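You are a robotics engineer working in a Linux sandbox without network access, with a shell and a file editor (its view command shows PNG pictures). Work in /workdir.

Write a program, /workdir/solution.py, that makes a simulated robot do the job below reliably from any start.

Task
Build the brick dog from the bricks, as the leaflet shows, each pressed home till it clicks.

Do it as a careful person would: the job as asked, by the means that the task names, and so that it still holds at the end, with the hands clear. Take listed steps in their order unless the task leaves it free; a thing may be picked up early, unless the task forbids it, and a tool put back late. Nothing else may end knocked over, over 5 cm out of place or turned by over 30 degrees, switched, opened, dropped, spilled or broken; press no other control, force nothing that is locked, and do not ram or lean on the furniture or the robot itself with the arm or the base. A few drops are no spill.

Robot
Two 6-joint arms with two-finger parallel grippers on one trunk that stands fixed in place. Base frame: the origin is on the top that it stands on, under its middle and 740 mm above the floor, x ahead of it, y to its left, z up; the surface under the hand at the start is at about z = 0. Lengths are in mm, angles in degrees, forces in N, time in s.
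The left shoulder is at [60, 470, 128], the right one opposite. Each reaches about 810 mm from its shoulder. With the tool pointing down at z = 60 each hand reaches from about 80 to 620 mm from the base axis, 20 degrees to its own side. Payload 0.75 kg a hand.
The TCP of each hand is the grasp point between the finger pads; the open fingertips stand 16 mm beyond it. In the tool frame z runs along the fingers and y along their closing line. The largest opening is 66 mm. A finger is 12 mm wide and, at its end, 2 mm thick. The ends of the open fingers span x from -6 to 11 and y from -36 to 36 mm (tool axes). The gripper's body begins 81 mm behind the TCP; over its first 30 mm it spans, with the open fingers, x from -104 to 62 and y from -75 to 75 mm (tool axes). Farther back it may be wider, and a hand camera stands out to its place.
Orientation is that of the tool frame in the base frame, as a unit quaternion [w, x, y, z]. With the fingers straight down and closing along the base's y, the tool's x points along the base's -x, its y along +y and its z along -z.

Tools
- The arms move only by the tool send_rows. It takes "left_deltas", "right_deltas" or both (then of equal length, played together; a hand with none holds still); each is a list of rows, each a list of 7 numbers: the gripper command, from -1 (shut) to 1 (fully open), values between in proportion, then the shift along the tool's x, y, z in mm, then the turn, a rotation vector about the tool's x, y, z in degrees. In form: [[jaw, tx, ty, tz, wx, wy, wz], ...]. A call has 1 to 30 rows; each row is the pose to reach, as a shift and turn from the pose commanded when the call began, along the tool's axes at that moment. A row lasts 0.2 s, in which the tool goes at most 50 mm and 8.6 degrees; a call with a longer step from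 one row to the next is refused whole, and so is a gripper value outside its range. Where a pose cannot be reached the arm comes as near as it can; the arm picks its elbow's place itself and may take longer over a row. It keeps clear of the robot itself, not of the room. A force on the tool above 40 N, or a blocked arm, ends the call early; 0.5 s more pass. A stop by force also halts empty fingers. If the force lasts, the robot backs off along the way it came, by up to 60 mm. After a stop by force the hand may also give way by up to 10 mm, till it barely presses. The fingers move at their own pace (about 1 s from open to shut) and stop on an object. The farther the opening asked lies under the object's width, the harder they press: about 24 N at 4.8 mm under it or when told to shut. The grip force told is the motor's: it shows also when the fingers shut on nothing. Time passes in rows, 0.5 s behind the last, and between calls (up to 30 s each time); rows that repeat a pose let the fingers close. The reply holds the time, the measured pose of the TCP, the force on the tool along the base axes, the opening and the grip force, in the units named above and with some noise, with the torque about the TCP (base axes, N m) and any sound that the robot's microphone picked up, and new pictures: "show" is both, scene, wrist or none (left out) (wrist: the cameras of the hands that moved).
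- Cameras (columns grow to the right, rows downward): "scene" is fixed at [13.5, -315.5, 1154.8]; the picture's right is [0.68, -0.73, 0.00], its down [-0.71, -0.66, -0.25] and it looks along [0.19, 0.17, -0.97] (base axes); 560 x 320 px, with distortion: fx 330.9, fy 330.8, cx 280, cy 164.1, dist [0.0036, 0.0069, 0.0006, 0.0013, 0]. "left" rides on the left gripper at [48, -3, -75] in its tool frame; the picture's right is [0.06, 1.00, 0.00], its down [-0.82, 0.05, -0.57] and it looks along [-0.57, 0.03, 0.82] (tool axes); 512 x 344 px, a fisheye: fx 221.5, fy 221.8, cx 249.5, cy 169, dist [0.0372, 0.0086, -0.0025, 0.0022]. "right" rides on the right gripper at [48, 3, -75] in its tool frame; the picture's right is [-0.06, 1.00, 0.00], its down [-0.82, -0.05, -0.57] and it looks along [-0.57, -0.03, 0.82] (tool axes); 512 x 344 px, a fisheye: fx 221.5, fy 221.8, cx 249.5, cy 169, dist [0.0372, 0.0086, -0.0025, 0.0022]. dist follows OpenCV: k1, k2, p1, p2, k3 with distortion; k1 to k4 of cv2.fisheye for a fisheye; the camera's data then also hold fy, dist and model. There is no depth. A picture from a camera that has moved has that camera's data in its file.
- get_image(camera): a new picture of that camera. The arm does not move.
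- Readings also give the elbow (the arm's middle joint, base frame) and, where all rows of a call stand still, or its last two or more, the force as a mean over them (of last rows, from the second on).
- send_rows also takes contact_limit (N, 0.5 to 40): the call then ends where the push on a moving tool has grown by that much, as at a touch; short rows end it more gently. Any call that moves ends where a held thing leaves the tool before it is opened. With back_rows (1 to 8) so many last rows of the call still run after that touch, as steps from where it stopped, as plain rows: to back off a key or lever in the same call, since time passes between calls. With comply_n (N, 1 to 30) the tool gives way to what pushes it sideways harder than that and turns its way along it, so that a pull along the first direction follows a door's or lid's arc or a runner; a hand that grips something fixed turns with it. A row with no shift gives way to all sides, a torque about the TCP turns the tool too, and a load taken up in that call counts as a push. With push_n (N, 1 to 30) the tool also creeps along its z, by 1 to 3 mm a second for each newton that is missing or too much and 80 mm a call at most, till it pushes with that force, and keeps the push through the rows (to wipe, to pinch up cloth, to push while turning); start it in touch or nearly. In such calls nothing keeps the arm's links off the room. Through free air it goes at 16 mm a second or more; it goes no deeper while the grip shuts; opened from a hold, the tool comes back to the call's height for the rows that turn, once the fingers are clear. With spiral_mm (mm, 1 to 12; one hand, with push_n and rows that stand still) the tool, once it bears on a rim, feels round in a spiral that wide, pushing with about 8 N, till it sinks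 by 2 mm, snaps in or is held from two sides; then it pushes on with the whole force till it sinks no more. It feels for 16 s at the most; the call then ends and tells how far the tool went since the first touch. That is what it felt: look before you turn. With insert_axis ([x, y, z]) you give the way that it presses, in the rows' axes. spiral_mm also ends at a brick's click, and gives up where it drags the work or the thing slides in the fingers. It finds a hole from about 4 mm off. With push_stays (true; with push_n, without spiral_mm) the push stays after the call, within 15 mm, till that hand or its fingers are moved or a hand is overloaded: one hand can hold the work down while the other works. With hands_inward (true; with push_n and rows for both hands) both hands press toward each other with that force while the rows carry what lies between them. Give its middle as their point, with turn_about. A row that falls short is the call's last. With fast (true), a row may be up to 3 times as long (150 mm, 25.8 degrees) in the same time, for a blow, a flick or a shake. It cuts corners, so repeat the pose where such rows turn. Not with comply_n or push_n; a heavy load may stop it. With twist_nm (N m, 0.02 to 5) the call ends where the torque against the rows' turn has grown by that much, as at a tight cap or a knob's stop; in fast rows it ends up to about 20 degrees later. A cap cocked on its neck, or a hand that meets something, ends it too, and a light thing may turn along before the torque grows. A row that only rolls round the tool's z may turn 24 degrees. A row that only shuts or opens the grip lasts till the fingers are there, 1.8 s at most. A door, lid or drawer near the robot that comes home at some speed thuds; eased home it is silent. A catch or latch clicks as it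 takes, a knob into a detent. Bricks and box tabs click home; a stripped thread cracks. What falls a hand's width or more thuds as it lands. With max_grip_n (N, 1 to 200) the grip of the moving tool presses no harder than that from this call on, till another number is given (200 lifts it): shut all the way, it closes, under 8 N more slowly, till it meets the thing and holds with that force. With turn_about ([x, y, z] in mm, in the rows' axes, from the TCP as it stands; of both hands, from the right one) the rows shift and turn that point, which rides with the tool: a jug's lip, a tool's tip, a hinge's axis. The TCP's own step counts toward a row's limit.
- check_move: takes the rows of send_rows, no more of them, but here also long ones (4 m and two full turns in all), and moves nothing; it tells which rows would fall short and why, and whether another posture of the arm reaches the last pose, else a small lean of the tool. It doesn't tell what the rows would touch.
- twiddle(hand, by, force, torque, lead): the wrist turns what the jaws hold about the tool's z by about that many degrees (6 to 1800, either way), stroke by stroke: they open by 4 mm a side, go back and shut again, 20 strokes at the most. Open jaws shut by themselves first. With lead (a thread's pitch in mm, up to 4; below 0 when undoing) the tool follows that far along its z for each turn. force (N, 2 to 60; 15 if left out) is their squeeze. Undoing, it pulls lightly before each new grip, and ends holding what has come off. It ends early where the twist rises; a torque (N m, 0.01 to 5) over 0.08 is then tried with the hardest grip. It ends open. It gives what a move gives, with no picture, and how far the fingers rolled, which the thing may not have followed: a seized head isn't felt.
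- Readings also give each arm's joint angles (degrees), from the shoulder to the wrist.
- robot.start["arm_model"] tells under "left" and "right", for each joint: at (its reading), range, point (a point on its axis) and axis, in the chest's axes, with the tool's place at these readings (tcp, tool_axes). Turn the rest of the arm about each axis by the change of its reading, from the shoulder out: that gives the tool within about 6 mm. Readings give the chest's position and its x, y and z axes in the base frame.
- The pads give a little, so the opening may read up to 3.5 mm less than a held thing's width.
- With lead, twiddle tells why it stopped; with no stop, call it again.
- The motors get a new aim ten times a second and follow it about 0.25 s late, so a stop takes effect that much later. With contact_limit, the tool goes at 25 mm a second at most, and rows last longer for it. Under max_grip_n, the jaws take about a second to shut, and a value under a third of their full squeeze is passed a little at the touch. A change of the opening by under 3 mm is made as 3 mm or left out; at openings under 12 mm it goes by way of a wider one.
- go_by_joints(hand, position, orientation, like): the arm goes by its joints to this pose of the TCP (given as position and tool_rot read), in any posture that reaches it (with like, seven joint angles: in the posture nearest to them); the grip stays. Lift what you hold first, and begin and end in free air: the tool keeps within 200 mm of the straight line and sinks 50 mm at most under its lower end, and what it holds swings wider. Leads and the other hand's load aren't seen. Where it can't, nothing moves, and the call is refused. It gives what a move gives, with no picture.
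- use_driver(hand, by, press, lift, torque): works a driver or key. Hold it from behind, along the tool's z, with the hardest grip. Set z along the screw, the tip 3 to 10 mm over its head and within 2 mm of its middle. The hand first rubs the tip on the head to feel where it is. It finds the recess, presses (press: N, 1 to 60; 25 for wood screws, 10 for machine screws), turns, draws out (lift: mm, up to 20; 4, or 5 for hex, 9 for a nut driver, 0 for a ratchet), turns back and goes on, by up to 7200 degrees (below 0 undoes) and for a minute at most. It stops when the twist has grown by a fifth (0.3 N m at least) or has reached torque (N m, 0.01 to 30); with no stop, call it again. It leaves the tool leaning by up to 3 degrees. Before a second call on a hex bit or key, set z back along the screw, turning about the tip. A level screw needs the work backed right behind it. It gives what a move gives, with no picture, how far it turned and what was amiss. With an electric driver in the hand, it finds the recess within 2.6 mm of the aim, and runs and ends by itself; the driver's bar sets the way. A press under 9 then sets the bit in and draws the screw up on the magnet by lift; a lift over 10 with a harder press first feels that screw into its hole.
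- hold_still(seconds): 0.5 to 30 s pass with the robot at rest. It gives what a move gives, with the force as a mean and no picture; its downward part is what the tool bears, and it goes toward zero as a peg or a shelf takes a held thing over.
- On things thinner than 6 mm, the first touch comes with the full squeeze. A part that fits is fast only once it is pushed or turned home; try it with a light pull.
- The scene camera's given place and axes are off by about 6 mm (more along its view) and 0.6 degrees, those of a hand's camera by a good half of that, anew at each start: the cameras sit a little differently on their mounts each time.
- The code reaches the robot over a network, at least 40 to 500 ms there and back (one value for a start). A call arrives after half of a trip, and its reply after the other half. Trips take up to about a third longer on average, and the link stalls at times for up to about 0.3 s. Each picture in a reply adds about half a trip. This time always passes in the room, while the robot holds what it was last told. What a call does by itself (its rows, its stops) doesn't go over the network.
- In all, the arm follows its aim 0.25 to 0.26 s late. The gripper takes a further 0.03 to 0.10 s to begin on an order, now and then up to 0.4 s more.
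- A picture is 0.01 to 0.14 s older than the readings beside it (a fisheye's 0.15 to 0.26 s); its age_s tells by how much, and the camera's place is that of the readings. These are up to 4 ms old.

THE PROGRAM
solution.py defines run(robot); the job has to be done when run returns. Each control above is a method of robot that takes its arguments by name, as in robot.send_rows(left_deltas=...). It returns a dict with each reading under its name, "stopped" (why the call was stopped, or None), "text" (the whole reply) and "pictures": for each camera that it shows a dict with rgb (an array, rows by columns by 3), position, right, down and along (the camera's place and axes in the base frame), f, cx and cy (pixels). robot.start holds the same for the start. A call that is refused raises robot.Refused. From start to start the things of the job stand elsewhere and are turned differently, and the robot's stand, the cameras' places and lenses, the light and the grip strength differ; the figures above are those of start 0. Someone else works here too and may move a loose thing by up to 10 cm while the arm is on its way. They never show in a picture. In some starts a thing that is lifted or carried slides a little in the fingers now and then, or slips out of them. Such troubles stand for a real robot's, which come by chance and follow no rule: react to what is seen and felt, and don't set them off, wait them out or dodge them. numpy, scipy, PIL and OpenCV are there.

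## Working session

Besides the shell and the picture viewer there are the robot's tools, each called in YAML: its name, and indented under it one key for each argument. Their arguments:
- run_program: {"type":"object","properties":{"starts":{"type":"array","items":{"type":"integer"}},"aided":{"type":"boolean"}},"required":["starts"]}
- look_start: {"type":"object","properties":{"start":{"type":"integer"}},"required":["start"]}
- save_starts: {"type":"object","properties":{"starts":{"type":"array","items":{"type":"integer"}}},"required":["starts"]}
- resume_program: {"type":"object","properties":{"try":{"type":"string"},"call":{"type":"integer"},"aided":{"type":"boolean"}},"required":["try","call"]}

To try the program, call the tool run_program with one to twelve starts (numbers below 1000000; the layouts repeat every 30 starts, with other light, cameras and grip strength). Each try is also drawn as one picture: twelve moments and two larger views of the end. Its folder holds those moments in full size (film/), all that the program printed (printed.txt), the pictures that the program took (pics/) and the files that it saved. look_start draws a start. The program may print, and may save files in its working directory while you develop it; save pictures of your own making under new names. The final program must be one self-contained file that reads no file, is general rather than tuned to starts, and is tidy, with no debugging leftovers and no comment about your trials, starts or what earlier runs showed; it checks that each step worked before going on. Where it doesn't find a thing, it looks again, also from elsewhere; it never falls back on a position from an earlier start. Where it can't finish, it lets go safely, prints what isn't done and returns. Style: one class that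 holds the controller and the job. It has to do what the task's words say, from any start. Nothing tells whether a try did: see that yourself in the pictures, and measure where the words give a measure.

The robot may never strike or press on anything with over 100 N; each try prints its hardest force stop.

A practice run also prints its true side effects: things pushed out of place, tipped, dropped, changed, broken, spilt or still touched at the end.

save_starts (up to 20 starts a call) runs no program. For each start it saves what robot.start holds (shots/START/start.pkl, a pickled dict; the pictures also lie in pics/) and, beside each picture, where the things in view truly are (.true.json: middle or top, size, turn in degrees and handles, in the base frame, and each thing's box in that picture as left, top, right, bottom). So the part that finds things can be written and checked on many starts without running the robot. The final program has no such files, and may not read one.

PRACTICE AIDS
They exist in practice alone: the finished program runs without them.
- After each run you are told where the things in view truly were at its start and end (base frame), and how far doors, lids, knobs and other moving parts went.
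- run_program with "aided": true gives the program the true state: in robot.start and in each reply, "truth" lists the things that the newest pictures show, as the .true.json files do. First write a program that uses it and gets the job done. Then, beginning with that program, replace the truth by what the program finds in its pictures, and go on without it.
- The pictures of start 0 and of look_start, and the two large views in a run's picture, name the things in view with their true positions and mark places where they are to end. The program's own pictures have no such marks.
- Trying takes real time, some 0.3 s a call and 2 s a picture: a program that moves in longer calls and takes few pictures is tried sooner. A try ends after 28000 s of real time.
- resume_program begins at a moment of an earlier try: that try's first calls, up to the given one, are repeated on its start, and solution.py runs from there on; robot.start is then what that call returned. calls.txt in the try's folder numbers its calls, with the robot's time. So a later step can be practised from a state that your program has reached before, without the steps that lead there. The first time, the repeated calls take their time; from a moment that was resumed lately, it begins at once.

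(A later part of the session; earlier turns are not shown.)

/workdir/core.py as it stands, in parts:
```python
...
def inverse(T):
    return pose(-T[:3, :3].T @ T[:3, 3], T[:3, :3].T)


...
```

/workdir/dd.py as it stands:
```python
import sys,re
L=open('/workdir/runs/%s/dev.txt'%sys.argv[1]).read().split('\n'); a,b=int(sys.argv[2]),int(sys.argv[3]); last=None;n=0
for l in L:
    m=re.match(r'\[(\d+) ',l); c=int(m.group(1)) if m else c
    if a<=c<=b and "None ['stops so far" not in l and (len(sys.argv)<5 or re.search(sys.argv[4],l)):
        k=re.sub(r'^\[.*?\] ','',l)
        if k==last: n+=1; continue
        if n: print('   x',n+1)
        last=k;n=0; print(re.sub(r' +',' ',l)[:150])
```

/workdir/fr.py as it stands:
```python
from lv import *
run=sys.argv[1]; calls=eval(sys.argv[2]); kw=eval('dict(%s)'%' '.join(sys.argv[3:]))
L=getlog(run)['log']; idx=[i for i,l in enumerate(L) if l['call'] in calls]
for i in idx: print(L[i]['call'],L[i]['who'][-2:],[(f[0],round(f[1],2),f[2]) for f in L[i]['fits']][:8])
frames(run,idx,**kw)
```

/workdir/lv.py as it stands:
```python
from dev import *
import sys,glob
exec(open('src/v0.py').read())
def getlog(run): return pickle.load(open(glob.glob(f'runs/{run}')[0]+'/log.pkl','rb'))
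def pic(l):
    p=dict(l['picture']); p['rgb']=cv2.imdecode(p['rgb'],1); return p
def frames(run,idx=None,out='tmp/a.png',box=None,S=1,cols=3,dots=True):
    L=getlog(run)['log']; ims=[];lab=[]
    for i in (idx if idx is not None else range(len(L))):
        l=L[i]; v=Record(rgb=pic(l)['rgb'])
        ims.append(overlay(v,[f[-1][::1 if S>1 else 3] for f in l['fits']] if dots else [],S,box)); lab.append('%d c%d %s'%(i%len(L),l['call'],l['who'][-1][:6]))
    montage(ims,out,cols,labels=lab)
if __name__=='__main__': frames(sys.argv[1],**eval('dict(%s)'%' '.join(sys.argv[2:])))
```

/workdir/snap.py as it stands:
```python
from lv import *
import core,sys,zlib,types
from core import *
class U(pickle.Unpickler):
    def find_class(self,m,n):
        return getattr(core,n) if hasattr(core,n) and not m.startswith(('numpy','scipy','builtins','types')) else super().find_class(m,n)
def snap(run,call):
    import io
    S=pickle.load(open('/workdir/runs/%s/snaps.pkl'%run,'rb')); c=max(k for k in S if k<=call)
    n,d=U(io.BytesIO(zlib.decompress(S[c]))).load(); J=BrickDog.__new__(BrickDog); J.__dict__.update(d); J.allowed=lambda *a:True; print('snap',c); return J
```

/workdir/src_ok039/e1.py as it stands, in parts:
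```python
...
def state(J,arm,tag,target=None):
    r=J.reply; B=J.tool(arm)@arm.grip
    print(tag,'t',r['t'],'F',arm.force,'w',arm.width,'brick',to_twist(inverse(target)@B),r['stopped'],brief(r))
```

run_program:
  starts: [60,62,64,66,67,68,70,71,77,88,79,83]

```text
start 60: the program ran to its end; ended at 1307 s after 626 calls; force stops 0; side effects: none; picture: runs/041_start60/film.png
truly, at the start (base frame, mm): green base plate middle [302.0, -206.0, 5.0], turned 89.0 degrees; white two-by-four brick middle [417.0, -166.0, 12.0], turned 79.0 degrees; white two-by-four brick middle [180.0, -271.0, 12.0], turned 28.0 degrees; red round brick middle [248.0, -575.0, 12.0], turned -33.0 degrees; orange two-by-two brick middle [161.0, -353.0, 12.0], turned -154.0 degrees; orange two-by-two brick middle [300.0, -418.0, 12.0], turned 51.0 degrees; white two-by-eight brick middle [100.0, -116.0, 12.0], turned 19.0 degrees; orange two-by-two brick middle [314.0, -638.0, 12.0], turned -177.0 degrees; black two-by-three brick middle [162.0, 131.0, 12.0], turned 53.0 degrees; orange two-by-three brick middle [327.0, -61.0, 12.0], turned 41.0 degrees; orange two-by-two sloped brick middle [240.0, 117.0, 12.0], turned 65.0 degrees; blue two-by-three building plate middle [389.0, -401.0, 5.0], turned -170.0 degrees; white one-by-two brick middle [303.0, 122.0, 12.0], turned -92.0 degrees; white two-by-four brick middle [423.0, -288.0, 12.0], turned -121.0 degrees; orange two-by-four brick middle [282.0, 270.0, 12.0], turned 83.0 degrees; black round plate middle [178.0, -500.0, 5.0], turned 95.0 degrees
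truly, at the end (base frame, mm): green base plate middle [295.0, -211.0, 5.0], turned 92.0 degrees; white two-by-four brick middle [294.0, -179.0, 101.0], turned 92.0 degrees; white two-by-four brick middle [294.0, -179.0, 18.0], turned 2.0 degrees; red round brick middle [292.0, -131.0, 18.0], turned 92.0 degrees; orange two-by-two brick middle [297.0, -275.0, 76.0], turned -88.0 degrees; orange two-by-two brick middle [297.0, -275.0, 37.0], turned 2.0 degrees; white two-by-eight brick middle [295.0, -227.0, 57.0], turned 92.0 degrees; orange two-by-two brick middle [294.0, -179.0, 37.0], turned 92.0 degrees; black two-by-three brick middle [296.0, -235.0, 76.0], turned 92.0 degrees; orange two-by-three brick middle [294.0, -187.0, 76.0], turned 92.0 degrees; orange two-by-two sloped brick middle [297.0, -275.0, 95.0], turned 92.0 degrees; blue two-by-three building plate middle [294.0, -187.0, 89.0], turned -88.0 degrees; white one-by-two brick middle [298.0, -283.0, 114.0], turned -178.0 degrees; white two-by-four brick middle [297.0, -275.0, 18.0], turned -178.0 degrees; orange two-by-four brick middle [294.0, -195.0, 121.0], turned 2.0 degrees; black round plate middle [293.0, -163.0, 114.0], turned -178.0 degrees
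The dog is built, and every piece has been pressed home.
parts 18 joints 18 clicks 20 t 1307.4 cpu 81

start 62: the program ran to its end; ended at 1376 s after 654 calls; force stops 2, the hardest at 40 N; side effects: none; picture: runs/041_start62/film.png
truly, at the start (base frame, mm): green base plate middle [243.0, 126.0, 5.0], turned 97.0 degrees; white two-by-four brick middle [305.0, -319.0, 12.0], turned -86.0 degrees; white two-by-four brick middle [156.0, -15.0, 12.0], turned 177.0 degrees; red round brick middle [63.0, -276.0, 12.0], turned -39.0 degrees; orange two-by-two brick middle [272.0, -192.0, 12.0], turned -58.0 degrees; orange two-by-two brick middle [139.0, -218.0, 12.0], turned 119.0 degrees; white two-by-eight brick middle [438.0, 118.0, 12.0], turned -151.0 degrees; orange two-by-two brick middle [355.0, -403.0, 12.0], turned -140.0 degrees; black two-by-three brick middle [208.0, 370.0, 12.0], turned -42.0 degrees; orange two-by-three brick middle [343.0, -203.0, 12.0], turned -144.0 degrees; orange two-by-two sloped brick middle [335.0, 286.0, 12.0], turned -35.0 degrees; blue two-by-three building plate middle [547.0, -436.0, 5.0], turned -83.0 degrees; white one-by-two brick middle [356.0, 217.0, 12.0], turned -42.0 degrees; white two-by-four brick middle [374.0, -49.0, 12.0], turned -31.0 degrees; orange two-by-four brick middle [456.0, 23.0, 12.0], turned -11.0 degrees; black round plate middle [210.0, -345.0, 5.0], turned -60.0 degrees
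truly, at the end (base frame, mm): green base plate middle [245.0, 132.0, 5.0], turned 96.0 degrees; white two-by-four brick middle [248.0, 100.0, 101.0], turned -84.0 degrees; white two-by-four brick middle [238.0, 195.0, 18.0], turned -174.0 degrees; red round brick middle [253.0, 52.0, 18.0], turned 6.0 degrees; orange two-by-two brick middle [247.0, 116.0, 140.0], turned -174.0 degrees; white two-by-eight brick middle [243.0, 148.0, 57.0], turned 96.0 degrees; orange two-by-two brick middle [238.0, 195.0, 76.0], turned -84.0 degrees; black two-by-three brick middle [242.0, 156.0, 76.0], turned -84.0 degrees; orange two-by-two sloped brick middle [238.0, 195.0, 95.0], turned -84.0 degrees; blue two-by-three building plate middle [247.0, 108.0, 89.0], turned -84.0 degrees; white one-by-two brick middle [237.0, 203.0, 114.0], turned -174.0 degrees; white two-by-four brick middle [248.0, 100.0, 18.0], turned 6.0 degrees; orange two-by-four brick middle [247.0, 116.0, 121.0], turned -174.0 degrees; black round plate middle [250.0, 84.0, 114.0], turned -174.0 degrees; black two-by-two sloped brick middle [279.0, 119.0, 140.0], turned 6.0 degrees; black two-by-two sloped brick middle [215.0, 112.0, 140.0], turned -174.0 degrees
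The dog is built, and every piece has been pressed home.
parts 18 joints 18 clicks 20 t 1376.0 cpu 81

start 64: the program ran to its end; ended at 1910 s after 1185 calls; force stops 0; side effects: none; picture: runs/041_start64/film.png
truly, at the start (base frame, mm): green base plate middle [186.0, -194.0, 5.0], turned 41.0 degrees; white two-by-four brick middle [441.0, -153.0, 12.0], turned 99.0 degrees; white two-by-four brick middle [356.0, -229.0, 12.0], turned 88.0 degrees; red round brick middle [214.0, -452.0, 12.0], turned 74.0 degrees; orange two-by-two brick middle [116.0, -357.0, 12.0], turned -138.0 degrees; orange two-by-two brick middle [421.0, -227.0, 12.0], turned 16.0 degrees; white two-by-eight brick middle [177.0, 196.0, 12.0], turned -64.0 degrees; orange two-by-two brick middle [217.0, -328.0, 12.0], turned -72.0 degrees; black two-by-three brick middle [372.0, -119.0, 12.0], turned -110.0 degrees; orange two-by-three brick middle [425.0, 113.0, 12.0], turned -48.0 degrees; orange two-by-two sloped brick middle [273.0, 260.0, 12.0], turned 170.0 degrees; blue two-by-three building plate middle [316.0, -375.0, 5.0], turned -116.0 degrees; white one-by-two brick middle [252.0, 61.0, 12.0], turned -158.0 degrees; white two-by-four brick middle [461.0, -404.0, 12.0], turned 157.0 degrees; orange two-by-four brick middle [276.0, 345.0, 12.0], turned -174.0 degrees; black round plate middle [393.0, -511.0, 5.0], turned -130.0 degrees
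truly, at the end (base frame, mm): green base plate middle [174.0, -219.0, 5.0], turned 45.0 degrees; white two-by-four brick middle [197.0, -197.0, 101.0], turned 45.0 degrees; white two-by-four brick middle [197.0, -197.0, 18.0], turned 135.0 degrees; red round brick middle [231.0, -163.0, 18.0], turned 134.0 degrees; orange two-by-two brick middle [129.0, -264.0, 76.0], turned -135.0 degrees; orange two-by-two brick middle [129.0, -264.0, 37.0], turned 135.0 degrees; white two-by-eight brick middle [163.0, -230.0, 57.0], turned -135.0 degrees; orange two-by-two brick middle [186.0, -208.0, 140.0], turned -45.0 degrees; black two-by-three brick middle [157.0, -236.0, 76.0], turned -135.0 degrees; orange two-by-three brick middle [191.0, -202.0, 76.0], turned -135.0 degrees; orange two-by-two sloped brick middle [129.0, -264.0, 95.0], turned 45.0 degrees; blue two-by-three building plate middle [191.0, -202.0, 89.0], turned -135.0 degrees; white one-by-two brick middle [123.0, -270.0, 114.0], turned 135.0 degrees; white two-by-four brick middle [129.0, -264.0, 18.0], turned -45.0 degrees; orange two-by-four brick middle [186.0, -208.0, 121.0], turned 135.0 degrees; black round plate middle [208.0, -186.0, 114.0], turned -45.0 degrees
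The dog is built, and every piece has been pressed home.
parts 18 joints 18 clicks 18 t 1910.4 cpu 113

start 66: the program ran to its end; ended at 1957 s after 748 calls; force stops 0; side effects: none; picture: runs/041_start66/film.png
truly, at the start (base frame, mm): green base plate middle [311.0, -112.0, 5.0], turned -88.0 degrees; white two-by-four brick middle [472.0, -307.0, 12.0], turned -94.0 degrees; white two-by-four brick middle [508.0, -454.0, 12.0], turned -38.0 degrees; red round brick middle [244.0, -517.0, 12.0], turned 116.0 degrees; orange two-by-two brick middle [352.0, -245.0, 12.0], turned -110.0 degrees; orange two-by-two brick middle [405.0, -503.0, 12.0], turned -49.0 degrees; white two-by-eight brick middle [405.0, 107.0, 12.0], turned -111.0 degrees; orange two-by-two brick middle [463.0, -63.0, 12.0], turned 41.0 degrees; black two-by-three brick middle [178.0, 12.0, 12.0], turned 96.0 degrees; orange two-by-three brick middle [319.0, 42.0, 12.0], turned -109.0 degrees; orange two-by-two sloped brick middle [303.0, 345.0, 12.0], turned -16.0 degrees; blue two-by-three building plate middle [281.0, -265.0, 5.0], turned 120.0 degrees; white one-by-two brick middle [392.0, -30.0, 12.0], turned 56.0 degrees; white two-by-four brick middle [283.0, -366.0, 12.0], turned 112.0 degrees; orange two-by-four brick middle [568.0, 195.0, 12.0], turned 79.0 degrees; black round plate middle [157.0, -190.0, 5.0], turned -128.0 degrees
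truly, at the end (base frame, mm): green base plate middle [305.0, -122.0, 5.0], turned -87.0 degrees; white two-by-four brick middle [303.0, -90.0, 18.0], turned -177.0 degrees; white two-by-four brick middle [308.0, -186.0, 18.0], turned 3.0 degrees; red round brick middle [301.0, -42.0, 18.0], turned -177.0 degrees; orange two-by-two brick middle [308.0, -186.0, 37.0], turned -177.0 degrees; orange two-by-two brick middle [303.0, -90.0, 37.0], turned 3.0 degrees; white two-by-eight brick middle [306.0, -138.0, 57.0], turned -87.0 degrees; orange two-by-two brick middle [308.0, -186.0, 76.0], turned 93.0 degrees; black two-by-three brick middle [306.0, -146.0, 76.0], turned 93.0 degrees; orange two-by-three brick middle [304.0, -98.0, 76.0], turned -87.0 degrees; orange two-by-two sloped brick middle [309.0, -186.0, 95.0], turned 93.0 degrees; blue two-by-three building plate middle [304.0, -98.0, 89.0], turned -87.0 degrees; white one-by-two brick middle [309.0, -194.0, 114.0], turned -177.0 degrees; white two-by-four brick middle [303.0, -90.0, 101.0], turned 93.0 degrees; orange two-by-four brick middle [304.0, -106.0, 121.0], turned -177.0 degrees; black round plate middle [302.0, -74.0, 114.0], turned -87.0 degrees
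The dog is built, and every piece has been pressed home.
parts 18 joints 18 clicks 18 t 1956.3 cpu 104

start 67: the program ran to its end; ended at 1982 s after 759 calls; force stops 2, the hardest at 40 N; side effects: none; picture: runs/041_start67/film.png
truly, at the start (base frame, mm): green base plate middle [271.0, -68.0, 5.0], turned 26.0 degrees; white two-by-four brick middle [310.0, -280.0, 12.0], turned 168.0 degrees; white two-by-four brick middle [347.0, -350.0, 12.0], turned -22.0 degrees; red round brick middle [296.0, -194.0, 12.0], turned -145.0 degrees; orange two-by-two brick middle [143.0, -199.0, 12.0], turned -124.0 degrees; orange two-by-two brick middle [195.0, -459.0, 12.0], turned 161.0 degrees; white two-by-eight brick middle [542.0, 154.0, 12.0], turned -32.0 degrees; orange two-by-two brick middle [431.0, -193.0, 12.0], turned -94.0 degrees; black two-by-three brick middle [463.0, -135.0, 12.0], turned 168.0 degrees; orange two-by-three brick middle [453.0, -1.0, 12.0], turned -66.0 degrees; orange two-by-two sloped brick middle [299.0, 191.0, 12.0], turned 90.0 degrees; blue two-by-three building plate middle [207.0, -559.0, 5.0], turned -39.0 degrees; white one-by-two brick middle [183.0, 174.0, 12.0], turned 97.0 degrees; white two-by-four brick middle [354.0, -471.0, 12.0], turned -146.0 degrees; orange two-by-four brick middle [402.0, 77.0, 12.0], turned 131.0 degrees; black round plate middle [280.0, -522.0, 5.0], turned -73.0 degrees
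truly, at the end (base frame, mm): green base plate middle [280.0, -123.0, 5.0], turned 24.0 degrees; white two-by-four brick middle [309.0, -110.0, 101.0], turned -156.0 degrees; white two-by-four brick middle [309.0, -110.0, 18.0], turned 114.0 degrees; red round brick middle [353.0, -90.0, 18.0], turned -156.0 degrees; orange two-by-two brick middle [221.0, -149.0, 37.0], turned -66.0 degrees; white two-by-eight brick middle [265.0, -129.0, 57.0], turned 24.0 degrees; orange two-by-two brick middle [309.0, -110.0, 37.0], turned 24.0 degrees; black two-by-three brick middle [258.0, -132.0, 76.0], turned 24.0 degrees; orange two-by-three brick middle [301.0, -113.0, 76.0], turned 24.0 degrees; orange two-by-two sloped brick middle [221.0, -149.0, 95.0], turned 24.0 degrees; blue two-by-three building plate middle [301.0, -113.0, 89.0], turned 24.0 degrees; white one-by-two brick middle [214.0, -152.0, 114.0], turned 114.0 degrees; white two-by-four brick middle [221.0, -149.0, 18.0], turned -66.0 degrees; orange two-by-four brick middle [184.0, 72.0, 31.0], turned -127.0 degrees; black round plate middle [323.0, -103.0, 114.0], turned -66.0 degrees; orange two-by-two brick middle [221.0, -149.0, 76.0], turned -66.0 degrees
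Not finished: gave up on the black slope. Not on yet: black slope, black slope.
parts 18 joints 16 clicks 18 t 1981.4 cpu 120

start 68: the program ran to its end; ended at 1589 s after 647 calls; force stops 1, the hardest at 42 N; side effects: none; picture: runs/041_start68/film.png
truly, at the start (base frame, mm): green base plate middle [74.0, 140.0, 5.0], turned 165.0 degrees; white two-by-four brick middle [118.0, -81.0, 12.0], turned -65.0 degrees; white two-by-four brick middle [237.0, -351.0, 12.0], turned -21.0 degrees; red round brick middle [397.0, -50.0, 12.0], turned 40.0 degrees; orange two-by-two brick middle [230.0, -263.0, 12.0], turned -28.0 degrees; orange two-by-two brick middle [403.0, -205.0, 12.0], turned -96.0 degrees; white two-by-eight brick middle [415.0, 180.0, 12.0], turned 87.0 degrees; orange two-by-two brick middle [13.0, -146.0, 12.0], turned -134.0 degrees; black two-by-three brick middle [309.0, 432.0, 12.0], turned -16.0 degrees; orange two-by-three brick middle [461.0, 333.0, 12.0], turned -57.0 degrees; orange two-by-two sloped brick middle [337.0, 162.0, 12.0], turned -54.0 degrees; blue two-by-three building plate middle [297.0, -155.0, 5.0], turned -77.0 degrees; white one-by-two brick middle [311.0, 224.0, 12.0], turned -129.0 degrees; white two-by-four brick middle [261.0, 61.0, 12.0], turned -69.0 degrees; orange two-by-four brick middle [234.0, 290.0, 12.0], turned 67.0 degrees; black round plate middle [223.0, -488.0, 5.0], turned 179.0 degrees
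truly, at the end (base frame, mm): green base plate middle [69.0, 132.0, 5.0], turned 159.0 degrees; white two-by-four brick middle [99.0, 121.0, 101.0], turned 159.0 degrees; red round brick middle [144.0, 103.0, 18.0], turned 69.0 degrees; orange two-by-two brick middle [84.0, 126.0, 140.0], turned 69.0 degrees; orange two-by-two brick middle [10.0, 155.0, 76.0], turned -111.0 degrees; black two-by-three brick middle [47.0, 140.0, 76.0], turned -21.0 degrees; orange two-by-two sloped brick middle [10.0, 155.0, 95.0], turned -21.0 degrees; white one-by-two brick middle [2.0, 158.0, 114.0], turned -111.0 degrees; white two-by-four brick middle [10.0, 155.0, 18.0], turned -111.0 degrees; orange two-by-four brick middle [84.0, 126.0, 121.0], turned 69.0 degrees; black round plate middle [114.0, 115.0, 114.0], turned -111.0 degrees; black two-by-two sloped brick middle [73.0, 96.0, 140.0], turned -111.0 degrees; black two-by-two sloped brick middle [96.0, 156.0, 140.0], turned 69.0 degrees; black dog picture middle [292.0, 530.0, 16.0], turned -90.0 degrees; golden dog picture middle [219.0, 530.0, 16.0], turned -90.0 degrees; black card middle [374.0, 530.0, 17.0], turned -90.0 degrees
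The dog is built, and every piece has been pressed home.
parts 18 joints 18 clicks 18 t 1588.7 cpu 91

start 70: the program ran to its end; ended at 1530 s after 918 calls; force stops 0; side effects: none; picture: runs/041_start70/film.png
truly, at the start (base frame, mm): green base plate middle [321.0, -122.0, 5.0], turned -91.0 degrees; white two-by-four brick middle [342.0, -431.0, 12.0], turned 56.0 degrees; white two-by-four brick middle [190.0, -174.0, 12.0], turned 116.0 degrees; red round brick middle [428.0, -290.0, 12.0], turned 10.0 degrees; orange two-by-two brick middle [383.0, -353.0, 12.0], turned -171.0 degrees; orange two-by-two brick middle [442.0, -183.0, 12.0], turned 27.0 degrees; white two-by-eight brick middle [473.0, 145.0, 12.0], turned -80.0 degrees; orange two-by-two brick middle [407.0, -54.0, 12.0], turned -79.0 degrees; black two-by-three brick middle [252.0, 95.0, 12.0], turned 142.0 degrees; orange two-by-three brick middle [354.0, 80.0, 12.0], turned -176.0 degrees; orange two-by-two sloped brick middle [481.0, 273.0, 12.0], turned 120.0 degrees; blue two-by-three building plate middle [352.0, -530.0, 5.0], turned 155.0 degrees; white one-by-two brick middle [385.0, 320.0, 12.0], turned 83.0 degrees; white two-by-four brick middle [188.0, -550.0, 12.0], turned -59.0 degrees; orange two-by-four brick middle [189.0, -78.0, 12.0], turned -69.0 degrees; black round plate middle [466.0, -461.0, 5.0], turned -172.0 degrees
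truly, at the end (base frame, mm): green base plate middle [318.0, -126.0, 5.0], turned -90.0 degrees; white two-by-four brick middle [318.0, -190.0, 18.0], turned 0.0 degrees; white two-by-four brick middle [318.0, -94.0, 18.0], turned 0.0 degrees; red round brick middle [318.0, -46.0, 18.0], turned 90.0 degrees; orange two-by-two brick middle [318.0, -94.0, 37.0], turned -90.0 degrees; orange two-by-two brick middle [318.0, -190.0, 37.0], turned 90.0 degrees; white two-by-eight brick middle [318.0, -142.0, 57.0], turned -90.0 degrees; orange two-by-two brick middle [318.0, -190.0, 76.0], turned 0.0 degrees; black two-by-three brick middle [318.0, -150.0, 76.0], turned -90.0 degrees; orange two-by-three brick middle [318.0, -102.0, 76.0], turned 90.0 degrees; orange two-by-two sloped brick middle [319.0, -190.0, 95.0], turned 90.0 degrees; blue two-by-three building plate middle [318.0, -102.0, 89.0], turned -90.0 degrees; white one-by-two brick middle [385.0, 320.0, 12.0], turned 83.0 degrees; white two-by-four brick middle [188.0, -550.0, 12.0], turned -59.0 degrees; orange two-by-four brick middle [189.0, -78.0, 12.0], turned -69.0 degrees; black round plate middle [466.0, -461.0, 5.0], turned -172.0 degrees
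Not finished: gave up on the white 2x4. Not on yet: white 2x4, white 1x2, orange 2x4, black round, orange 2x2, black slope, black slope.
parts 11 joints 11 clicks 11 t 1529.5 cpu 180

start 71: the program ran to its end; ended at 949 s after 399 calls; force stops 0; side effects: none; picture: runs/041_start71/film.png
truly, at the start (base frame, mm): green base plate middle [224.0, -114.0, 5.0], turned -19.0 degrees; white two-by-four brick middle [390.0, -247.0, 12.0], turned 31.0 degrees; white two-by-four brick middle [141.0, -272.0, 12.0], turned 137.0 degrees; red round brick middle [279.0, -504.0, 12.0], turned -38.0 degrees; orange two-by-two brick middle [293.0, -3.0, 12.0], turned -172.0 degrees; orange two-by-two brick middle [355.0, -343.0, 12.0], turned -153.0 degrees; white two-by-eight brick middle [231.0, 185.0, 12.0], turned 52.0 degrees; orange two-by-two brick middle [311.0, -408.0, 12.0], turned -57.0 degrees; black two-by-three brick middle [151.0, 66.0, 12.0], turned 114.0 degrees; orange two-by-three brick middle [445.0, -99.0, 12.0], turned -157.0 degrees; orange two-by-two sloped brick middle [425.0, 284.0, 12.0], turned -91.0 degrees; blue two-by-three building plate middle [609.0, -303.0, 5.0], turned 132.0 degrees; white one-by-two brick middle [234.0, 76.0, 12.0], turned -169.0 degrees; white two-by-four brick middle [345.0, 21.0, 12.0], turned -84.0 degrees; orange two-by-four brick middle [503.0, 238.0, 12.0], turned 0.0 degrees; black round plate middle [263.0, -311.0, 5.0], turned 59.0 degrees
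truly, at the end (base frame, mm): green base plate middle [221.0, -116.0, 5.0], turned -17.0 degrees; white two-by-four brick middle [160.0, -97.0, 18.0], turned 73.0 degrees; white two-by-four brick middle [252.0, -126.0, 18.0], turned 73.0 degrees; red round brick middle [298.0, -140.0, 18.0], turned 73.0 degrees; orange two-by-two brick middle [160.0, -98.0, 76.0], turned -107.0 degrees; orange two-by-two brick middle [160.0, -97.0, 37.0], turned -107.0 degrees; white two-by-eight brick middle [206.0, -112.0, 57.0], turned -17.0 degrees; orange two-by-two brick middle [252.0, -126.0, 37.0], turned -17.0 degrees; black two-by-three brick middle [199.0, -109.0, 76.0], turned -17.0 degrees; orange two-by-three brick middle [244.0, -124.0, 76.0], turned 163.0 degrees; orange two-by-two sloped brick middle [425.0, 284.0, 12.0], turned -91.0 degrees; blue two-by-three building plate middle [609.0, -303.0, 5.0], turned 132.0 degrees; white one-by-two brick middle [234.0, 76.0, 12.0], turned -169.0 degrees; white two-by-four brick middle [345.0, 21.0, 12.0], turned -84.0 degrees; orange two-by-four brick middle [503.0, 238.0, 12.0], turned 0.0 degrees; black round plate middle [263.0, -311.0, 5.0], turned 59.0 degrees
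Not finished: gave up on the blue plate. Not on yet: blue plate, orange slope, white 2x4, white 1x2, orange 2x4, black round, orange 2x2, black slope, black slope.
parts 9 joints 9 clicks 9 t 948.5 cpu 89

start 77: the program ran to its end; ended at 2543 s after 1096 calls; force stops 0; side effects: none; picture: runs/041_start77/film.png
truly, at the start (base frame, mm): green base plate middle [296.0, -186.0, 5.0], turned -94.0 degrees; white two-by-four brick middle [451.0, -70.0, 12.0], turned 171.0 degrees; white two-by-four brick middle [400.0, -323.0, 12.0], turned -115.0 degrees; red round brick middle [206.0, -136.0, 12.0], turned -12.0 degrees; orange two-by-two brick middle [389.0, -128.0, 12.0], turned 150.0 degrees; orange two-by-two brick middle [205.0, -357.0, 12.0], turned -2.0 degrees; white two-by-eight brick middle [444.0, 129.0, 12.0], turned -102.0 degrees; orange two-by-two brick middle [425.0, -229.0, 12.0], turned 111.0 degrees; black two-by-three brick middle [296.0, 170.0, 12.0], turned -180.0 degrees; orange two-by-three brick middle [282.0, 268.0, 12.0], turned -14.0 degrees; orange two-by-two sloped brick middle [60.0, 160.0, 12.0], turned -104.0 degrees; blue two-by-three building plate middle [177.0, -532.0, 5.0], turned -100.0 degrees; white one-by-two brick middle [253.0, -27.0, 12.0], turned -32.0 degrees; white two-by-four brick middle [329.0, -477.0, 12.0], turned 52.0 degrees; orange two-by-four brick middle [349.0, -5.0, 12.0], turned 174.0 degrees; black round plate middle [176.0, -615.0, 5.0], turned 14.0 degrees
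truly, at the end (base frame, mm): green base plate middle [125.0, -217.0, 5.0], turned -83.0 degrees; white two-by-four brick middle [121.0, -185.0, 101.0], turned 97.0 degrees; white two-by-four brick middle [133.0, -280.0, 18.0], turned -173.0 degrees; red round brick middle [115.0, -137.0, 18.0], turned 7.0 degrees; orange two-by-two brick middle [123.0, -201.0, 140.0], turned 97.0 degrees; orange two-by-two brick middle [133.0, -280.0, 76.0], turned 97.0 degrees; white two-by-eight brick middle [127.0, -233.0, 57.0], turned -83.0 degrees; orange two-by-two brick middle [121.0, -185.0, 37.0], turned 97.0 degrees; black two-by-three brick middle [128.0, -240.0, 76.0], turned 97.0 degrees; orange two-by-three brick middle [122.0, -193.0, 76.0], turned -83.0 degrees; orange two-by-two sloped brick middle [133.0, -280.0, 95.0], turned 97.0 degrees; blue two-by-three building plate middle [122.0, -193.0, 89.0], turned 97.0 degrees; white one-by-two brick middle [135.0, -288.0, 114.0], turned 7.0 degrees; white two-by-four brick middle [121.0, -185.0, 18.0], turned 7.0 degrees; orange two-by-four brick middle [123.0, -201.0, 121.0], turned -173.0 degrees; black round plate middle [119.0, -169.0, 114.0], turned 98.0 degrees
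The dog is built, and every piece has been pressed home.
parts 18 joints 18 clicks 19 t 2543.2 cpu 136

start 88: the program ran to its end; ended at 1486 s after 664 calls; force stops 0; side effects: none; picture: runs/041_start88/film.png
truly, at the start (base frame, mm): green base plate middle [334.0, -134.0, 5.0], turned 90.0 degrees; white two-by-four brick middle [82.0, -621.0, 12.0], turned 169.0 degrees; white two-by-four brick middle [408.0, -536.0, 12.0], turned -88.0 degrees; red round brick middle [367.0, -462.0, 12.0], turned -9.0 degrees; orange two-by-two brick middle [451.0, -262.0, 12.0], turned 108.0 degrees; orange two-by-two brick middle [243.0, -460.0, 12.0], turned 103.0 degrees; white two-by-eight brick middle [224.0, -358.0, 12.0], turned 10.0 degrees; orange two-by-two brick middle [483.0, -327.0, 12.0], turned -166.0 degrees; black two-by-three brick middle [528.0, 47.0, 12.0], turned 150.0 degrees; orange two-by-three brick middle [340.0, -280.0, 12.0], turned -150.0 degrees; orange two-by-two sloped brick middle [494.0, 137.0, 12.0], turned 90.0 degrees; blue two-by-three building plate middle [304.0, -559.0, 5.0], turned 147.0 degrees; white one-by-two brick middle [121.0, 57.0, 12.0], turned 123.0 degrees; white two-by-four brick middle [503.0, -518.0, 12.0], turned -84.0 degrees; orange two-by-four brick middle [464.0, -191.0, 12.0], turned 35.0 degrees; black round plate middle [277.0, -672.0, 5.0], turned -27.0 degrees
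truly, at the end (base frame, mm): green base plate middle [321.0, -144.0, 5.0], turned 89.0 degrees; white two-by-four brick middle [321.0, -112.0, 18.0], turned 179.0 degrees; white two-by-four brick middle [321.0, -112.0, 101.0], turned 89.0 degrees; red round brick middle [322.0, -64.0, 18.0], turned 89.0 degrees; orange two-by-two brick middle [320.0, -208.0, 37.0], turned 89.0 degrees; orange two-by-two brick middle [321.0, -112.0, 37.0], turned 179.0 degrees; white two-by-eight brick middle [320.0, -160.0, 57.0], turned 89.0 degrees; orange two-by-two brick middle [321.0, -128.0, 140.0], turned 179.0 degrees; black two-by-three brick middle [320.0, -168.0, 76.0], turned -91.0 degrees; orange two-by-three brick middle [321.0, -120.0, 76.0], turned -91.0 degrees; orange two-by-two sloped brick middle [319.0, -208.0, 95.0], turned 89.0 degrees; blue two-by-three building plate middle [321.0, -120.0, 89.0], turned -91.0 degrees; white one-by-two brick middle [319.0, -216.0, 114.0], turned 179.0 degrees; white two-by-four brick middle [320.0, -208.0, 18.0], turned -1.0 degrees; orange two-by-four brick middle [321.0, -128.0, 121.0], turned -1.0 degrees; black round plate middle [321.0, -96.0, 114.0], turned 89.0 degrees
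The dog is built, and every piece has been pressed home.
parts 18 joints 18 clicks 18 t 1486.0 cpu 84

start 79: the program ran to its end; ended at 1272 s after 652 calls; force stops 0; side effects: none; picture: runs/041_start79/film.png
truly, at the start (base frame, mm): green base plate middle [159.0, -145.0, 5.0], turned -10.0 degrees; white two-by-four brick middle [280.0, -295.0, 12.0], turned -129.0 degrees; white two-by-four brick middle [461.0, -394.0, 12.0], turned 32.0 degrees; red round brick middle [368.0, -279.0, 12.0], turned 62.0 degrees; orange two-by-two brick middle [428.0, -45.0, 12.0], turned 109.0 degrees; orange two-by-two brick middle [221.0, -428.0, 12.0], turned 52.0 degrees; white two-by-eight brick middle [502.0, 124.0, 12.0], turned 34.0 degrees; orange two-by-two brick middle [384.0, -170.0, 12.0], turned 150.0 degrees; black two-by-three brick middle [361.0, -50.0, 12.0], turned 140.0 degrees; orange two-by-three brick middle [418.0, 23.0, 12.0], turned 170.0 degrees; orange two-by-two sloped brick middle [283.0, 39.0, 12.0], turned 12.0 degrees; blue two-by-three building plate middle [288.0, -499.0, 5.0], turned 43.0 degrees; white one-by-two brick middle [333.0, 86.0, 12.0], turned -120.0 degrees; white two-by-four brick middle [471.0, -513.0, 12.0], turned 51.0 degrees; orange two-by-four brick middle [112.0, 196.0, 12.0], turned 36.0 degrees; black round plate middle [471.0, -270.0, 5.0], turned 48.0 degrees
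truly, at the end (base frame, mm): green base plate middle [150.0, -161.0, 5.0], turned -10.0 degrees; white two-by-four brick middle [213.0, -172.0, 18.0], turned -100.0 degrees; white two-by-four brick middle [119.0, -155.0, 101.0], turned -10.0 degrees; red round brick middle [71.0, -147.0, 18.0], turned 170.0 degrees; orange two-by-two brick middle [213.0, -172.0, 76.0], turned -10.0 degrees; orange two-by-two brick middle [135.0, -158.0, 140.0], turned 80.0 degrees; white two-by-eight brick middle [166.0, -164.0, 57.0], turned 170.0 degrees; orange two-by-two brick middle [213.0, -172.0, 37.0], turned 170.0 degrees; black two-by-three brick middle [174.0, -165.0, 76.0], turned -10.0 degrees; orange two-by-three brick middle [127.0, -157.0, 76.0], turned 170.0 degrees; orange two-by-two sloped brick middle [213.0, -172.0, 95.0], turned 170.0 degrees; white one-by-two brick middle [221.0, -174.0, 114.0], turned 80.0 degrees; white two-by-four brick middle [119.0, -156.0, 18.0], turned -100.0 degrees; orange two-by-four brick middle [135.0, -158.0, 121.0], turned 80.0 degrees; black round plate middle [103.0, -153.0, 114.0], turned -100.0 degrees; orange two-by-two brick middle [119.0, -156.0, 37.0], turned 80.0 degrees
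The dog is built, and every piece has been pressed home.
parts 18 joints 18 clicks 19 t 1271.8 cpu 88

start 83: the program ran to its end; ended at 1576 s after 689 calls; force stops 0; side effects: none; picture: runs/041_start83/film.png
truly, at the start (base frame, mm): green base plate middle [320.0, -101.0, 5.0], turned -89.0 degrees; white two-by-four brick middle [378.0, -343.0, 12.0], turned 14.0 degrees; white two-by-four brick middle [426.0, -266.0, 12.0], turned -107.0 degrees; red round brick middle [207.0, -206.0, 12.0], turned -4.0 degrees; orange two-by-two brick middle [212.0, -120.0, 12.0], turned 14.0 degrees; orange two-by-two brick middle [235.0, -425.0, 12.0], turned -178.0 degrees; white two-by-eight brick middle [275.0, 75.0, 12.0], turned -138.0 degrees; orange two-by-two brick middle [420.0, -8.0, 12.0], turned 99.0 degrees; black two-by-three brick middle [372.0, 157.0, 12.0], turned -94.0 degrees; orange two-by-three brick middle [379.0, 57.0, 12.0], turned -67.0 degrees; orange two-by-two sloped brick middle [359.0, 231.0, 12.0], turned -39.0 degrees; blue two-by-three building plate middle [294.0, -530.0, 5.0], turned 138.0 degrees; white one-by-two brick middle [191.0, 297.0, 12.0], turned 81.0 degrees; white two-by-four brick middle [263.0, -318.0, 12.0], turned 140.0 degrees; orange two-by-four brick middle [292.0, 190.0, 12.0], turned 93.0 degrees; black round plate middle [428.0, -177.0, 5.0], turned -78.0 degrees
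truly, at the end (base frame, mm): green base plate middle [318.0, -103.0, 5.0], turned -89.0 degrees; white two-by-four brick middle [319.0, -167.0, 18.0], turned 1.0 degrees; white two-by-four brick middle [317.0, -71.0, 18.0], turned -179.0 degrees; red round brick middle [316.0, -23.0, 18.0], turned 1.0 degrees; orange two-by-two brick middle [317.0, -71.0, 37.0], turned -89.0 degrees; orange two-by-two brick middle [319.0, -167.0, 76.0], turned -89.0 degrees; white two-by-eight brick middle [318.0, -119.0, 57.0], turned 91.0 degrees; orange two-by-two brick middle [317.0, -87.0, 140.0], turned 91.0 degrees; black two-by-three brick middle [318.0, -127.0, 76.0], turned -89.0 degrees; orange two-by-three brick middle [317.0, -79.0, 76.0], turned -89.0 degrees; orange two-by-two sloped brick middle [319.0, -167.0, 95.0], turned 91.0 degrees; blue two-by-three building plate middle [317.0, -79.0, 89.0], turned -89.0 degrees; white one-by-two brick middle [319.0, -175.0, 114.0], turned 1.0 degrees; white two-by-four brick middle [317.0, -71.0, 101.0], turned -89.0 degrees; orange two-by-four brick middle [317.0, -87.0, 121.0], turned 1.0 degrees; black round plate middle [316.0, -55.0, 114.0], turned 1.0 degrees
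The dog is built, and every piece has been pressed home.
parts 18 joints 18 clicks 18 t 1576.4 cpu 93
```

```bash
cd /workdir; export OMP_NUM_THREADS=1 OPENBLAS_NUM_THREADS=1; echo == 67; python dd.py 041_start67 540 760 | grep -v "look at\|fallen?" | cut -c1-190 | head -70; echo == 70;  python dd.py 041_start70 380 920 | cut -c1-190 | tail -42; echo == 71; python dd.py 041_start71 330 400 | cut -c1-190 | tail -62 | head -24
```

```text
== 67
[541 1389] grip 0.36 152 [ 0.3 -0.1 -0.48 0.21 0.05 -0.18]
[541 1389] lying aside 3.18 above 1.25 [ 3.07 0.54 1.25 -0.4 0.18 0.38] F 0.5 n 5 m 0.36 0.49
[546 1396] press 2/0.3 3/1.1 6/2.0 12/4.8 click 3/4.8
[548 1400] DONE 14 black round pushes 0 pops 0 asks 20
[556 1400] plan orange 2x2 [ 195.29 -466.69 -19.04] right cost 4.0/4.0 (0, 0, 24, 0) 
[566 1435] UNSEEN dog [('held', 0.51, 182), ('base', 0.35, 719)]
[566 1435] SETBACK the plate is not where it was
[568 1444] UNSEEN dog [('held', 0.51, 182), ('base', 0.34, 643)]
[568 1444] SETBACK the plate is not where it was
[575 1466] lying aside 1.04 above 5.52 [ 0.84 -0.57 5.52 -0.19 -0.11 0.13] F 0.4 n 2 m 0.55 0.38
[581 1484] lying aside 0.38 above 6.28 [ 0.3 -0.19 6.28 -0.16 -0.52 -0.1 ] F 6.9 n 4 m 0.57 0.38
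[585 1489] press 8/0.0 16/0.5 20/0.9 7/1.0
[586 1489] grip 0.56 224 [-1.45 0.01 -1.03 -0.08 -7.18 -0.01]
[586 1489] lying aside 1.79 above 5.46 [ 1.66 -0.3 5.46 -0.06 -7.47 0.21] F 6.9 n 4 m 0.56 0.38
[587 1491] grip 0.57 187 [ 0.76 0.1 0.65 -0.25 2.14 -0.17]
[590 1500] lying aside 0.44 above 6.18 [-0.43 -0.06 6.18 -0.56 0.65 0.05] F 7.5 n 2 m 0.60 0.37
[594 1505] press 11/-0.0 13/1.3 18/1.5 2/1.5
[595 1505] grip 0.59 181 [ 0.48 -0.02 -0.53 0.04 -1.93 -0.05]
[595 1505] lying aside 1.44 above 4.81 [-1.34 -0.31 4.81 -0.17 -0.79 0.41] F 1.9 n 2 m 0.59 0.36
[596 1508] grip 0.60 186 [-0.36 -0. -0.34 0.06 -1.33 -0.05]
[605 1536] lying aside 0.95 above 4.34 [ 0.93 0.05 4.34 -0.4 0.11 0.13] F 3.5 n 8 m 0.62 0.37
[610 1542] press 4/-0.0 12/0.4 16/2.8 18/3.3 click 1/3.3
[612 1546] DONE 15 orange 2x2 pushes 0 pops 0 asks 28
[612 1546] plan black slope [ 120.64 -49.32 -168.12] right cost 0.5/0.0 (0, 0, 0, 0) 
[631 1607] grip 0.45 158 [-0.12 -0.04 0.18 0.08 -0.78 -0.02]
[631 1607] lying aside 1.25 above 3.12 [ 1.1 0.09 3.21 0.14 -0.65 -0.93] F 1.6 n 4 m 0.45 0.40
[640 1617] reply ['heard: click, pop']
[640 1617] press 3/0.6 5/0.6 10/0.6 12/0.6 19/1.0 20/1.1 24/1.4 9/4.3 -1/6.7 click, pop
[643 1625] TOP PRESS 15 standing [ 0. -0.45 1.55 -0.54 -1.38 -0.14]
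[649 1637] press 9/0.2 10/0.5 click -2/0.3
[650 1639] DONE 16 black slope pushes 1 pops 1 asks 28
[650 1639] plan black slope [ 242.19 -237.83 -82.58] right cost 0.4/0.0 (0, 0, 0, 0) 
[667 1693] lying aside 1.58 above 2.73 [ 0.73 -1.26 2.71 -0.01 0.15 0.64] F -0.6 n 3 m 0.54 0.44
[679 1705] reply ['heard: pop']
[680 1707] press -1/-0.1 -2/0.1 7/0.1 9/0.1 12/0.3 15/0.3 15/0.3 17/0.4 20/0.4 19/0.4 20/0.4 23/0.4 pop -1/0.6
[681 1707] lying aside 1.96 above 2.06 [ 0.93 -1.63 2.03 -0.01 0.21 0.42] F -1.3 n 3 m 0.58 0.40
[697 1724] press -0/-0.2 7/-0.0 7/-0.1 5/-0.1 8/-0.1 15/-0.1 14/-0.1 14/0.0 16/0.0 23/0.0 21/0.1 21/0.1 25/0.8 26/1.2 2/33.4 -1/35.1
[698 1724] grip 0.09 29 [-4.37 0.11 -3.66 0.01 0.6 0.02]
[698 1724] UNSEEN dog [('held', 0.09, 29), ('base', 0.11, 1346)]
[698 1724] lying aside 5.84 above -29.22 [ -0.08 5.89 -29.73 4.11 3.73 0.38] F -1.1 n 3 m 0.09 0.11
[699 1728] grip 0.45 159 [ 6.31 -0.02 -0.38 -0.4 18.28 0.55]
[699 1728] UNSEEN dog [('held', 0.45, 159), ('base', 0.12, 1928)]
[700 1734] grip 0.18 20 [-3.46 -0.32 2.93 -0.05 12.1 -0.04]
[700 1734] UNSEEN dog [('held', 0.18, 20), ('base', 0.12, 1356)]
[700 1734] lying aside 4.13 above -25.52 [ -2.83 4.12 -29.94 4. 33.58 1.05] F 3.9 n 3 m 0.18 0.12
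[701 1737] press -1/0.5
[702 1737] grip 0.16 32 [ 1.28 0.02 2.56 -0.01 11.99 -0. ]
[702 1737] UNSEEN dog [('held', 0.16, 32), ('base', 0.13, 1305)]
[702 1737] lying aside 4.43 above -27.23 [ -4.32 4.36 -32.93 3.8 45.56 1.53] F -1.0 n 3 m 0.16 0.13
[703 1744] grip 0.62 140 [ 2.19 0.17 -6.9 -0.04 -25.35 0.19]
[703 1744] UNSEEN dog [('held', 0.62, 140), ('base', 0.07, 599)]
[705 1754] grip 0.14 34 [ -5.7 0.32 -3.31 -0.07 -11.74 0.02]
[705 1754] UNSEEN dog [('held', 0.14, 34), ('base', 0.13, 1456)]
[705 1754] lying aside 5.11 above -23.10 [ -1.89 4.73 -24.29 4.54 8.51 -0.28] F -2.3 n 3 m 0.14 0.13
[706 1756] press 0/-0.8
[707 1756] grip 0.18 32 [ 4.46 0.41 -3.78 0.01 -2.04 -0.03]
[707 1756] UNSEEN dog [('held', 0.18, 32), ('base', 0.11, 1276)]
[707 1756] lying aside 8.05 above -18.59 [ -6.4 4.82 -19.49 4.55 6.47 -0.32] F 0.4 n 3 m 0.18 0.11
[708 1759] reply ['heard: thud']
   x 3
[713 1781] dog moved [267.16 -86.55 26.15] [ 280.38 -130.23 23.45]
[714 1786] SETBACK the plate is not where it was
   x 3
[719 1810] SETBACK the plate is not where it was
[721 1816] SETBACK the plate is not where it was
   x 3
[726 1840] SETBACK the plate is not where it was
[728 1847] SETBACK the plate is not where it was
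   x 3
[733 1871] SETBACK the plate is not where it was
== 70
[635 1253] SETBACK there is no way to grasp the white 2x4
[650 1253] look at [ 191.3 -553.28] 140
[652 1263] SETBACK there is no way to grasp the white 2x4
[667 1263] look at [ 191.3 -553.28] 140
[669 1273] SETBACK there is no way to grasp the white 2x4
[684 1273] look at [ 191.3 -553.28] 140
[687 1287] SETBACK there is no way to grasp the white 2x4
[700 1287] plan white 2x4 [ 191.3 -553.28 -59.17] right cost 18.7/15.4 (0, 24, -8, 10) 
[705 1306] reply ["right hand out of reach, approached as far as the arm can: row 6 (row 6: the arm would meet the robot's body; short by 9.0 mm and 1
[705 1306] SETBACK a move was stopped
[711 1308] look at [ 191.09 -552.99] 140
[715 1318] SETBACK there is no way to grasp the white 2x4
[730 1318] look at [ 191.09 -552.99] 140
[732 1330] SETBACK there is no way to grasp the white 2x4
[745 1330] plan white 2x4 [ 191.09 -552.99 -59.12] right cost 18.7/15.4 (0, 24, -8, 10) 
[750 1351] reply ["right hand out of reach, approached as far as the arm can: row 6 (row 6: the arm would meet the robot's body; short by 9.0 mm and 1
[750 1351] SETBACK a move was stopped
[756 1354] look at [ 190.86 -553.15] 140
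[761 1368] SETBACK there is no way to grasp the white 2x4
[776 1368] look at [ 190.86 -553.15] 140
[778 1380] SETBACK there is no way to grasp the white 2x4
[792 1380] look at [ 190.65 -553.16] 140
[796 1404] SETBACK there is no way to grasp the white 2x4
[810 1404] look at [ 190.65 -553.16] 140
[812 1414] SETBACK there is no way to grasp the white 2x4
[826 1414] look at [ 190.65 -553.16] 140
[829 1430] SETBACK there is no way to grasp the white 2x4
[841 1430] plan white 2x4 [ 190.65 -553.16 -58.9 ] right cost 18.8/15.4 (0, 24, -8, 10) 
[846 1449] reply ["right hand out of reach, approached as far as the arm can: row 6 (row 6: the arm would meet the robot's body; short by 9.0 mm and 1
[846 1449] SETBACK a move was stopped
[852 1452] look at [ 190.46 -553.21] 140
[856 1461] SETBACK there is no way to grasp the white 2x4
[870 1461] look at [ 190.46 -553.21] 140
[872 1472] SETBACK there is no way to grasp the white 2x4
[884 1472] plan white 2x4 [ 190.46 -553.21 -58.98] right cost 18.8/15.4 (0, 24, -8, 10) 
[889 1493] reply ["right hand out of reach, approached as far as the arm can: row 6 (row 6: the arm would meet the robot's body; short by 8.0 mm and 1
[889 1493] SETBACK a move was stopped
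[895 1496] look at [ 190.52 -552.95] 140
[900 1510] SETBACK there is no way to grasp the white 2x4
[914 1510] look at [ 190.52 -552.95] 140
[916 1521] SETBACK there is no way to grasp the white 2x4

== 71
[346 732] look at [ 601.69 -305.66] 140
[347 735] SETBACK there is no way to grasp the blue plate
[347 735] plan black 2x3 [ 602.31 -306.8 -48.36] right cost 25.8/25.0 (90, 0, -48, -10) 
[356 768] settle False 4 [-2.75 0.56 -7.83 0.01 1.07 -0.24] [-14.4, -2.7, 18.6] [-0.29, -0.32, -0.31] [ 0.36 1.04 0.13 -0.18 -0.44 0.82]
[356 768] SETBACK the fingers do not get down beside the black 2x3
[356 768] look at [ 602.77 -303.9 ] 140
[359 784] gone black 2x3 [ 606.96 -306.13 -48.02] False
[359 784] SETBACK there is no way to grasp the blue plate
[359 784] look at [ 605.68 -304.4 ] 140
[361 792] SETBACK there is no way to grasp the blue plate
[361 792] look at [ 605.5 -304.32] 140
[362 795] SETBACK there is no way to grasp the blue plate
[362 795] look at [ 605.42 -304.34] 140
[363 800] SETBACK there is no way to grasp the blue plate
[363 800] look at [ 605.33 -304.31] 140
[364 803] SETBACK there is no way to grasp the blue plate
[364 803] look at [ 605.29 -304.29] 140
[366 811] SETBACK there is no way to grasp the blue plate
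[367 814] look at [ 605.23 -304.34] 140
[370 830] gone black 2x3 [ 605.37 -305.2 -47.83] False
[370 830] SETBACK there is no way to grasp the blue plate
[370 830] look at [ 605.17 -304.32] 140
[371 834] SETBACK there is no way to grasp the blue plate
[371 834] look at [ 605.15 -304.35] 140
```

```bash
cd /workdir; export OMP_NUM_THREADS=1 OPENBLAS_NUM_THREADS=1; python dd.py 041_start71 300 347 | cut -c1-190 | tail -22; python fr.py 041_start71 "(345,347,348,349,359,361)" "S=1,cols=3,dots=True" | cut -c1-200; cat > t37.py <<'E'
from snap import *
np.set_printoptions(suppress=True,precision=1,linewidth=160)
J=snap(sys.argv[1],int(sys.argv[2]))
print('feet',J.feet,'walls',[inverse(w.back)[:3,3] for w in J.walls][:1])
for t in J.loose: print(t.kind,t.known,J.state[t.slots],round(t.detail,2),t.looks,len(t.banned))
E
python t37.py 041_start71 362 | cut -c1-150; python t37.py 041_start70 700 | cut -c1-150
```

```text
[300 603] DONE 7 black 2x3 pushes 0 pops 0 asks 48
[300 603] plan orange 2x2 [284.24 -4.76 7.23] right cost 0.1/0.0 (90, 0, 0, 0) 
[320 664] lying aside 1.36 above 4.86 [ 1.35 0.13 4.86 0.18 -0.24 0.05] F 1.0 n 8 m 0.56 0.51
[327 684] lying aside 0.83 above 5.33 [ 0.75 0.25 5.33 -0.01 -0.52 0.23] F -0.4 n 5 m 0.56 0.52
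[335 707] lying aside 0.51 above 5.69 [ 0.47 0.05 5.69 -0.11 -0.58 0.26] F 0.3 n 6 m 0.55 0.52
[340 712] press 4/1.5 8/1.9 10/3.8 17/5.0 click -3/4.8
[342 716] DONE 8 orange 2x2 pushes 0 pops 0 asks 48
[342 716] look at [ 590.68 -303.08] 105
[344 722] look at [ 601.58 -305.6 ] 140
[346 732] SETBACK there is no way to grasp the blue plate
[346 732] look at [ 601.69 -305.66] 140
[347 735] SETBACK there is no way to grasp the blue plate
[347 735] plan black 2x3 [ 602.31 -306.8 -48.36] right cost 25.8/25.0 (90, 0, -48, -10) 
347 ['look_at', 'scan'] [('black 2x3', 0.41, 280), ('blue plate', 0.51, 316)]
349 ['approach', 'scan'] [('black 2x3', 0.49, 141)]
359 ['look_at', 'scan'] [('base', 0.86, 31), ('black round', 0.44, 192), ('blue plate', 0.47, 289)]
361 ['look_at', 'scan'] [('base', 0.0, 0), ('blue plate', 0.48, 315)]
snap 362
feet [(np.float64(532.6619876299646), np.float64(-278.654296925726), np.float64(185.73570119370385)), (np.float64(534.9191156559584), np.float64(667.6
white 2x4 True [336.5  19.6 -84. ] 0.96 0 0
black round True [ 254.2 -313.9  -30.7] 1.08 0 0
white 1x2 True [224.5  75.  -79. ] 1.28 0 0
black slope True [391.3 129.7 108.3] 1.15 0 0
orange 2x2 True [478.8  94.5   2.2] 0.78 0 0
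blue plate True [ 605.4 -304.3  -48.5] 1.59 7 0
white 1x2 False [338.1 484.7   0. ] 0.65 0 0
white 1x2 False [263.8 485.    0. ] 0.68 0 0
orange 2x4 True [495.2 238.3  -0.3] 0.59 0 0
orange slope True [416.4 284.5 -90.7] 0.88 0 0
black slope True [115.8 346.9 -95.4] 0.68 0 0
white 1x2 False [503.6 481.2   0. ] 0.56 0 0
white 1x2 False [418.1 480.4   0. ] 0.63 0 0
white 1x2 False [518.5 563.3   0. ] 0.49 0 0
white 1x2 False [263.4 598.    0. ] 0.56 0 0
white 1x2 False [418.5 596.4   0. ] 0.54 0 0
white 1x2 False [348.7 622.3   0. ] 0.58 0 0
white 1x2 False [ -64.8 -231.1    0. ] 0.0 1 0
snap 687
feet [(np.float64(544.137330700325), np.float64(-322.1551342605932), np.float64(141.0001375444824))] walls [array([ 755., -735.,  182.])]
orange 2x2 True [445.    0.7  30.1] 0.87 0 0
black slope True [133.3 143.2  48.8] 0.99 0 0
orange 2x4 True [192.9 -79.6 -69.5] 1.19 0 0
white 1x2 False [ 466.7 -463.4    0. ] 0.93 0 0
white 2x4 True [ 191.3 -553.3  -59.2] 1.09 14 0
white 1x2 False [276.2 445.9   0. ] 0.72 0 0
white 1x2 False [349.4 445.9   0. ] 0.68 0 0
black slope True [ 408.4  217.7 -171. ] 1.12 0 0
white 1x2 True [390.2 320.3  -8.2] 0.73 0 0
orange 2x2 False [-67.5 385.7   0. ] 0.0 0 0
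white 1x2 False [512.  434.4   0. ] 0.57 0 0
white 1x2 False [426.3 433.4   0. ] 0.66 0 0
white 1x2 False [514.5 532.3   0. ] 0.51 0 0
white 1x2 False [435.  517.9   0. ] 0.57 0 0
white 1x2 False [270.6 548.3   0. ] 0.62 0 0
white 1x2 False [372.3 660.2   0. ] 0.51 0 0
white 1x2 False [344.8 549.2   0. ] 0.62 0 0
white 1x2 False [408.6 565.    0. ] 0.0 0 0
white 1x2 False [371.5 -57.5   0. ] 0.0 0 0
white 1x2 False [541.8 400.5   0. ] 0.0 0 0
white 1x2 False [ 127.7 -587.3    0. ] 1.01 0 0
white 1x2 False [ -56.7 -556.7    0. ] 0.0 0 0
```

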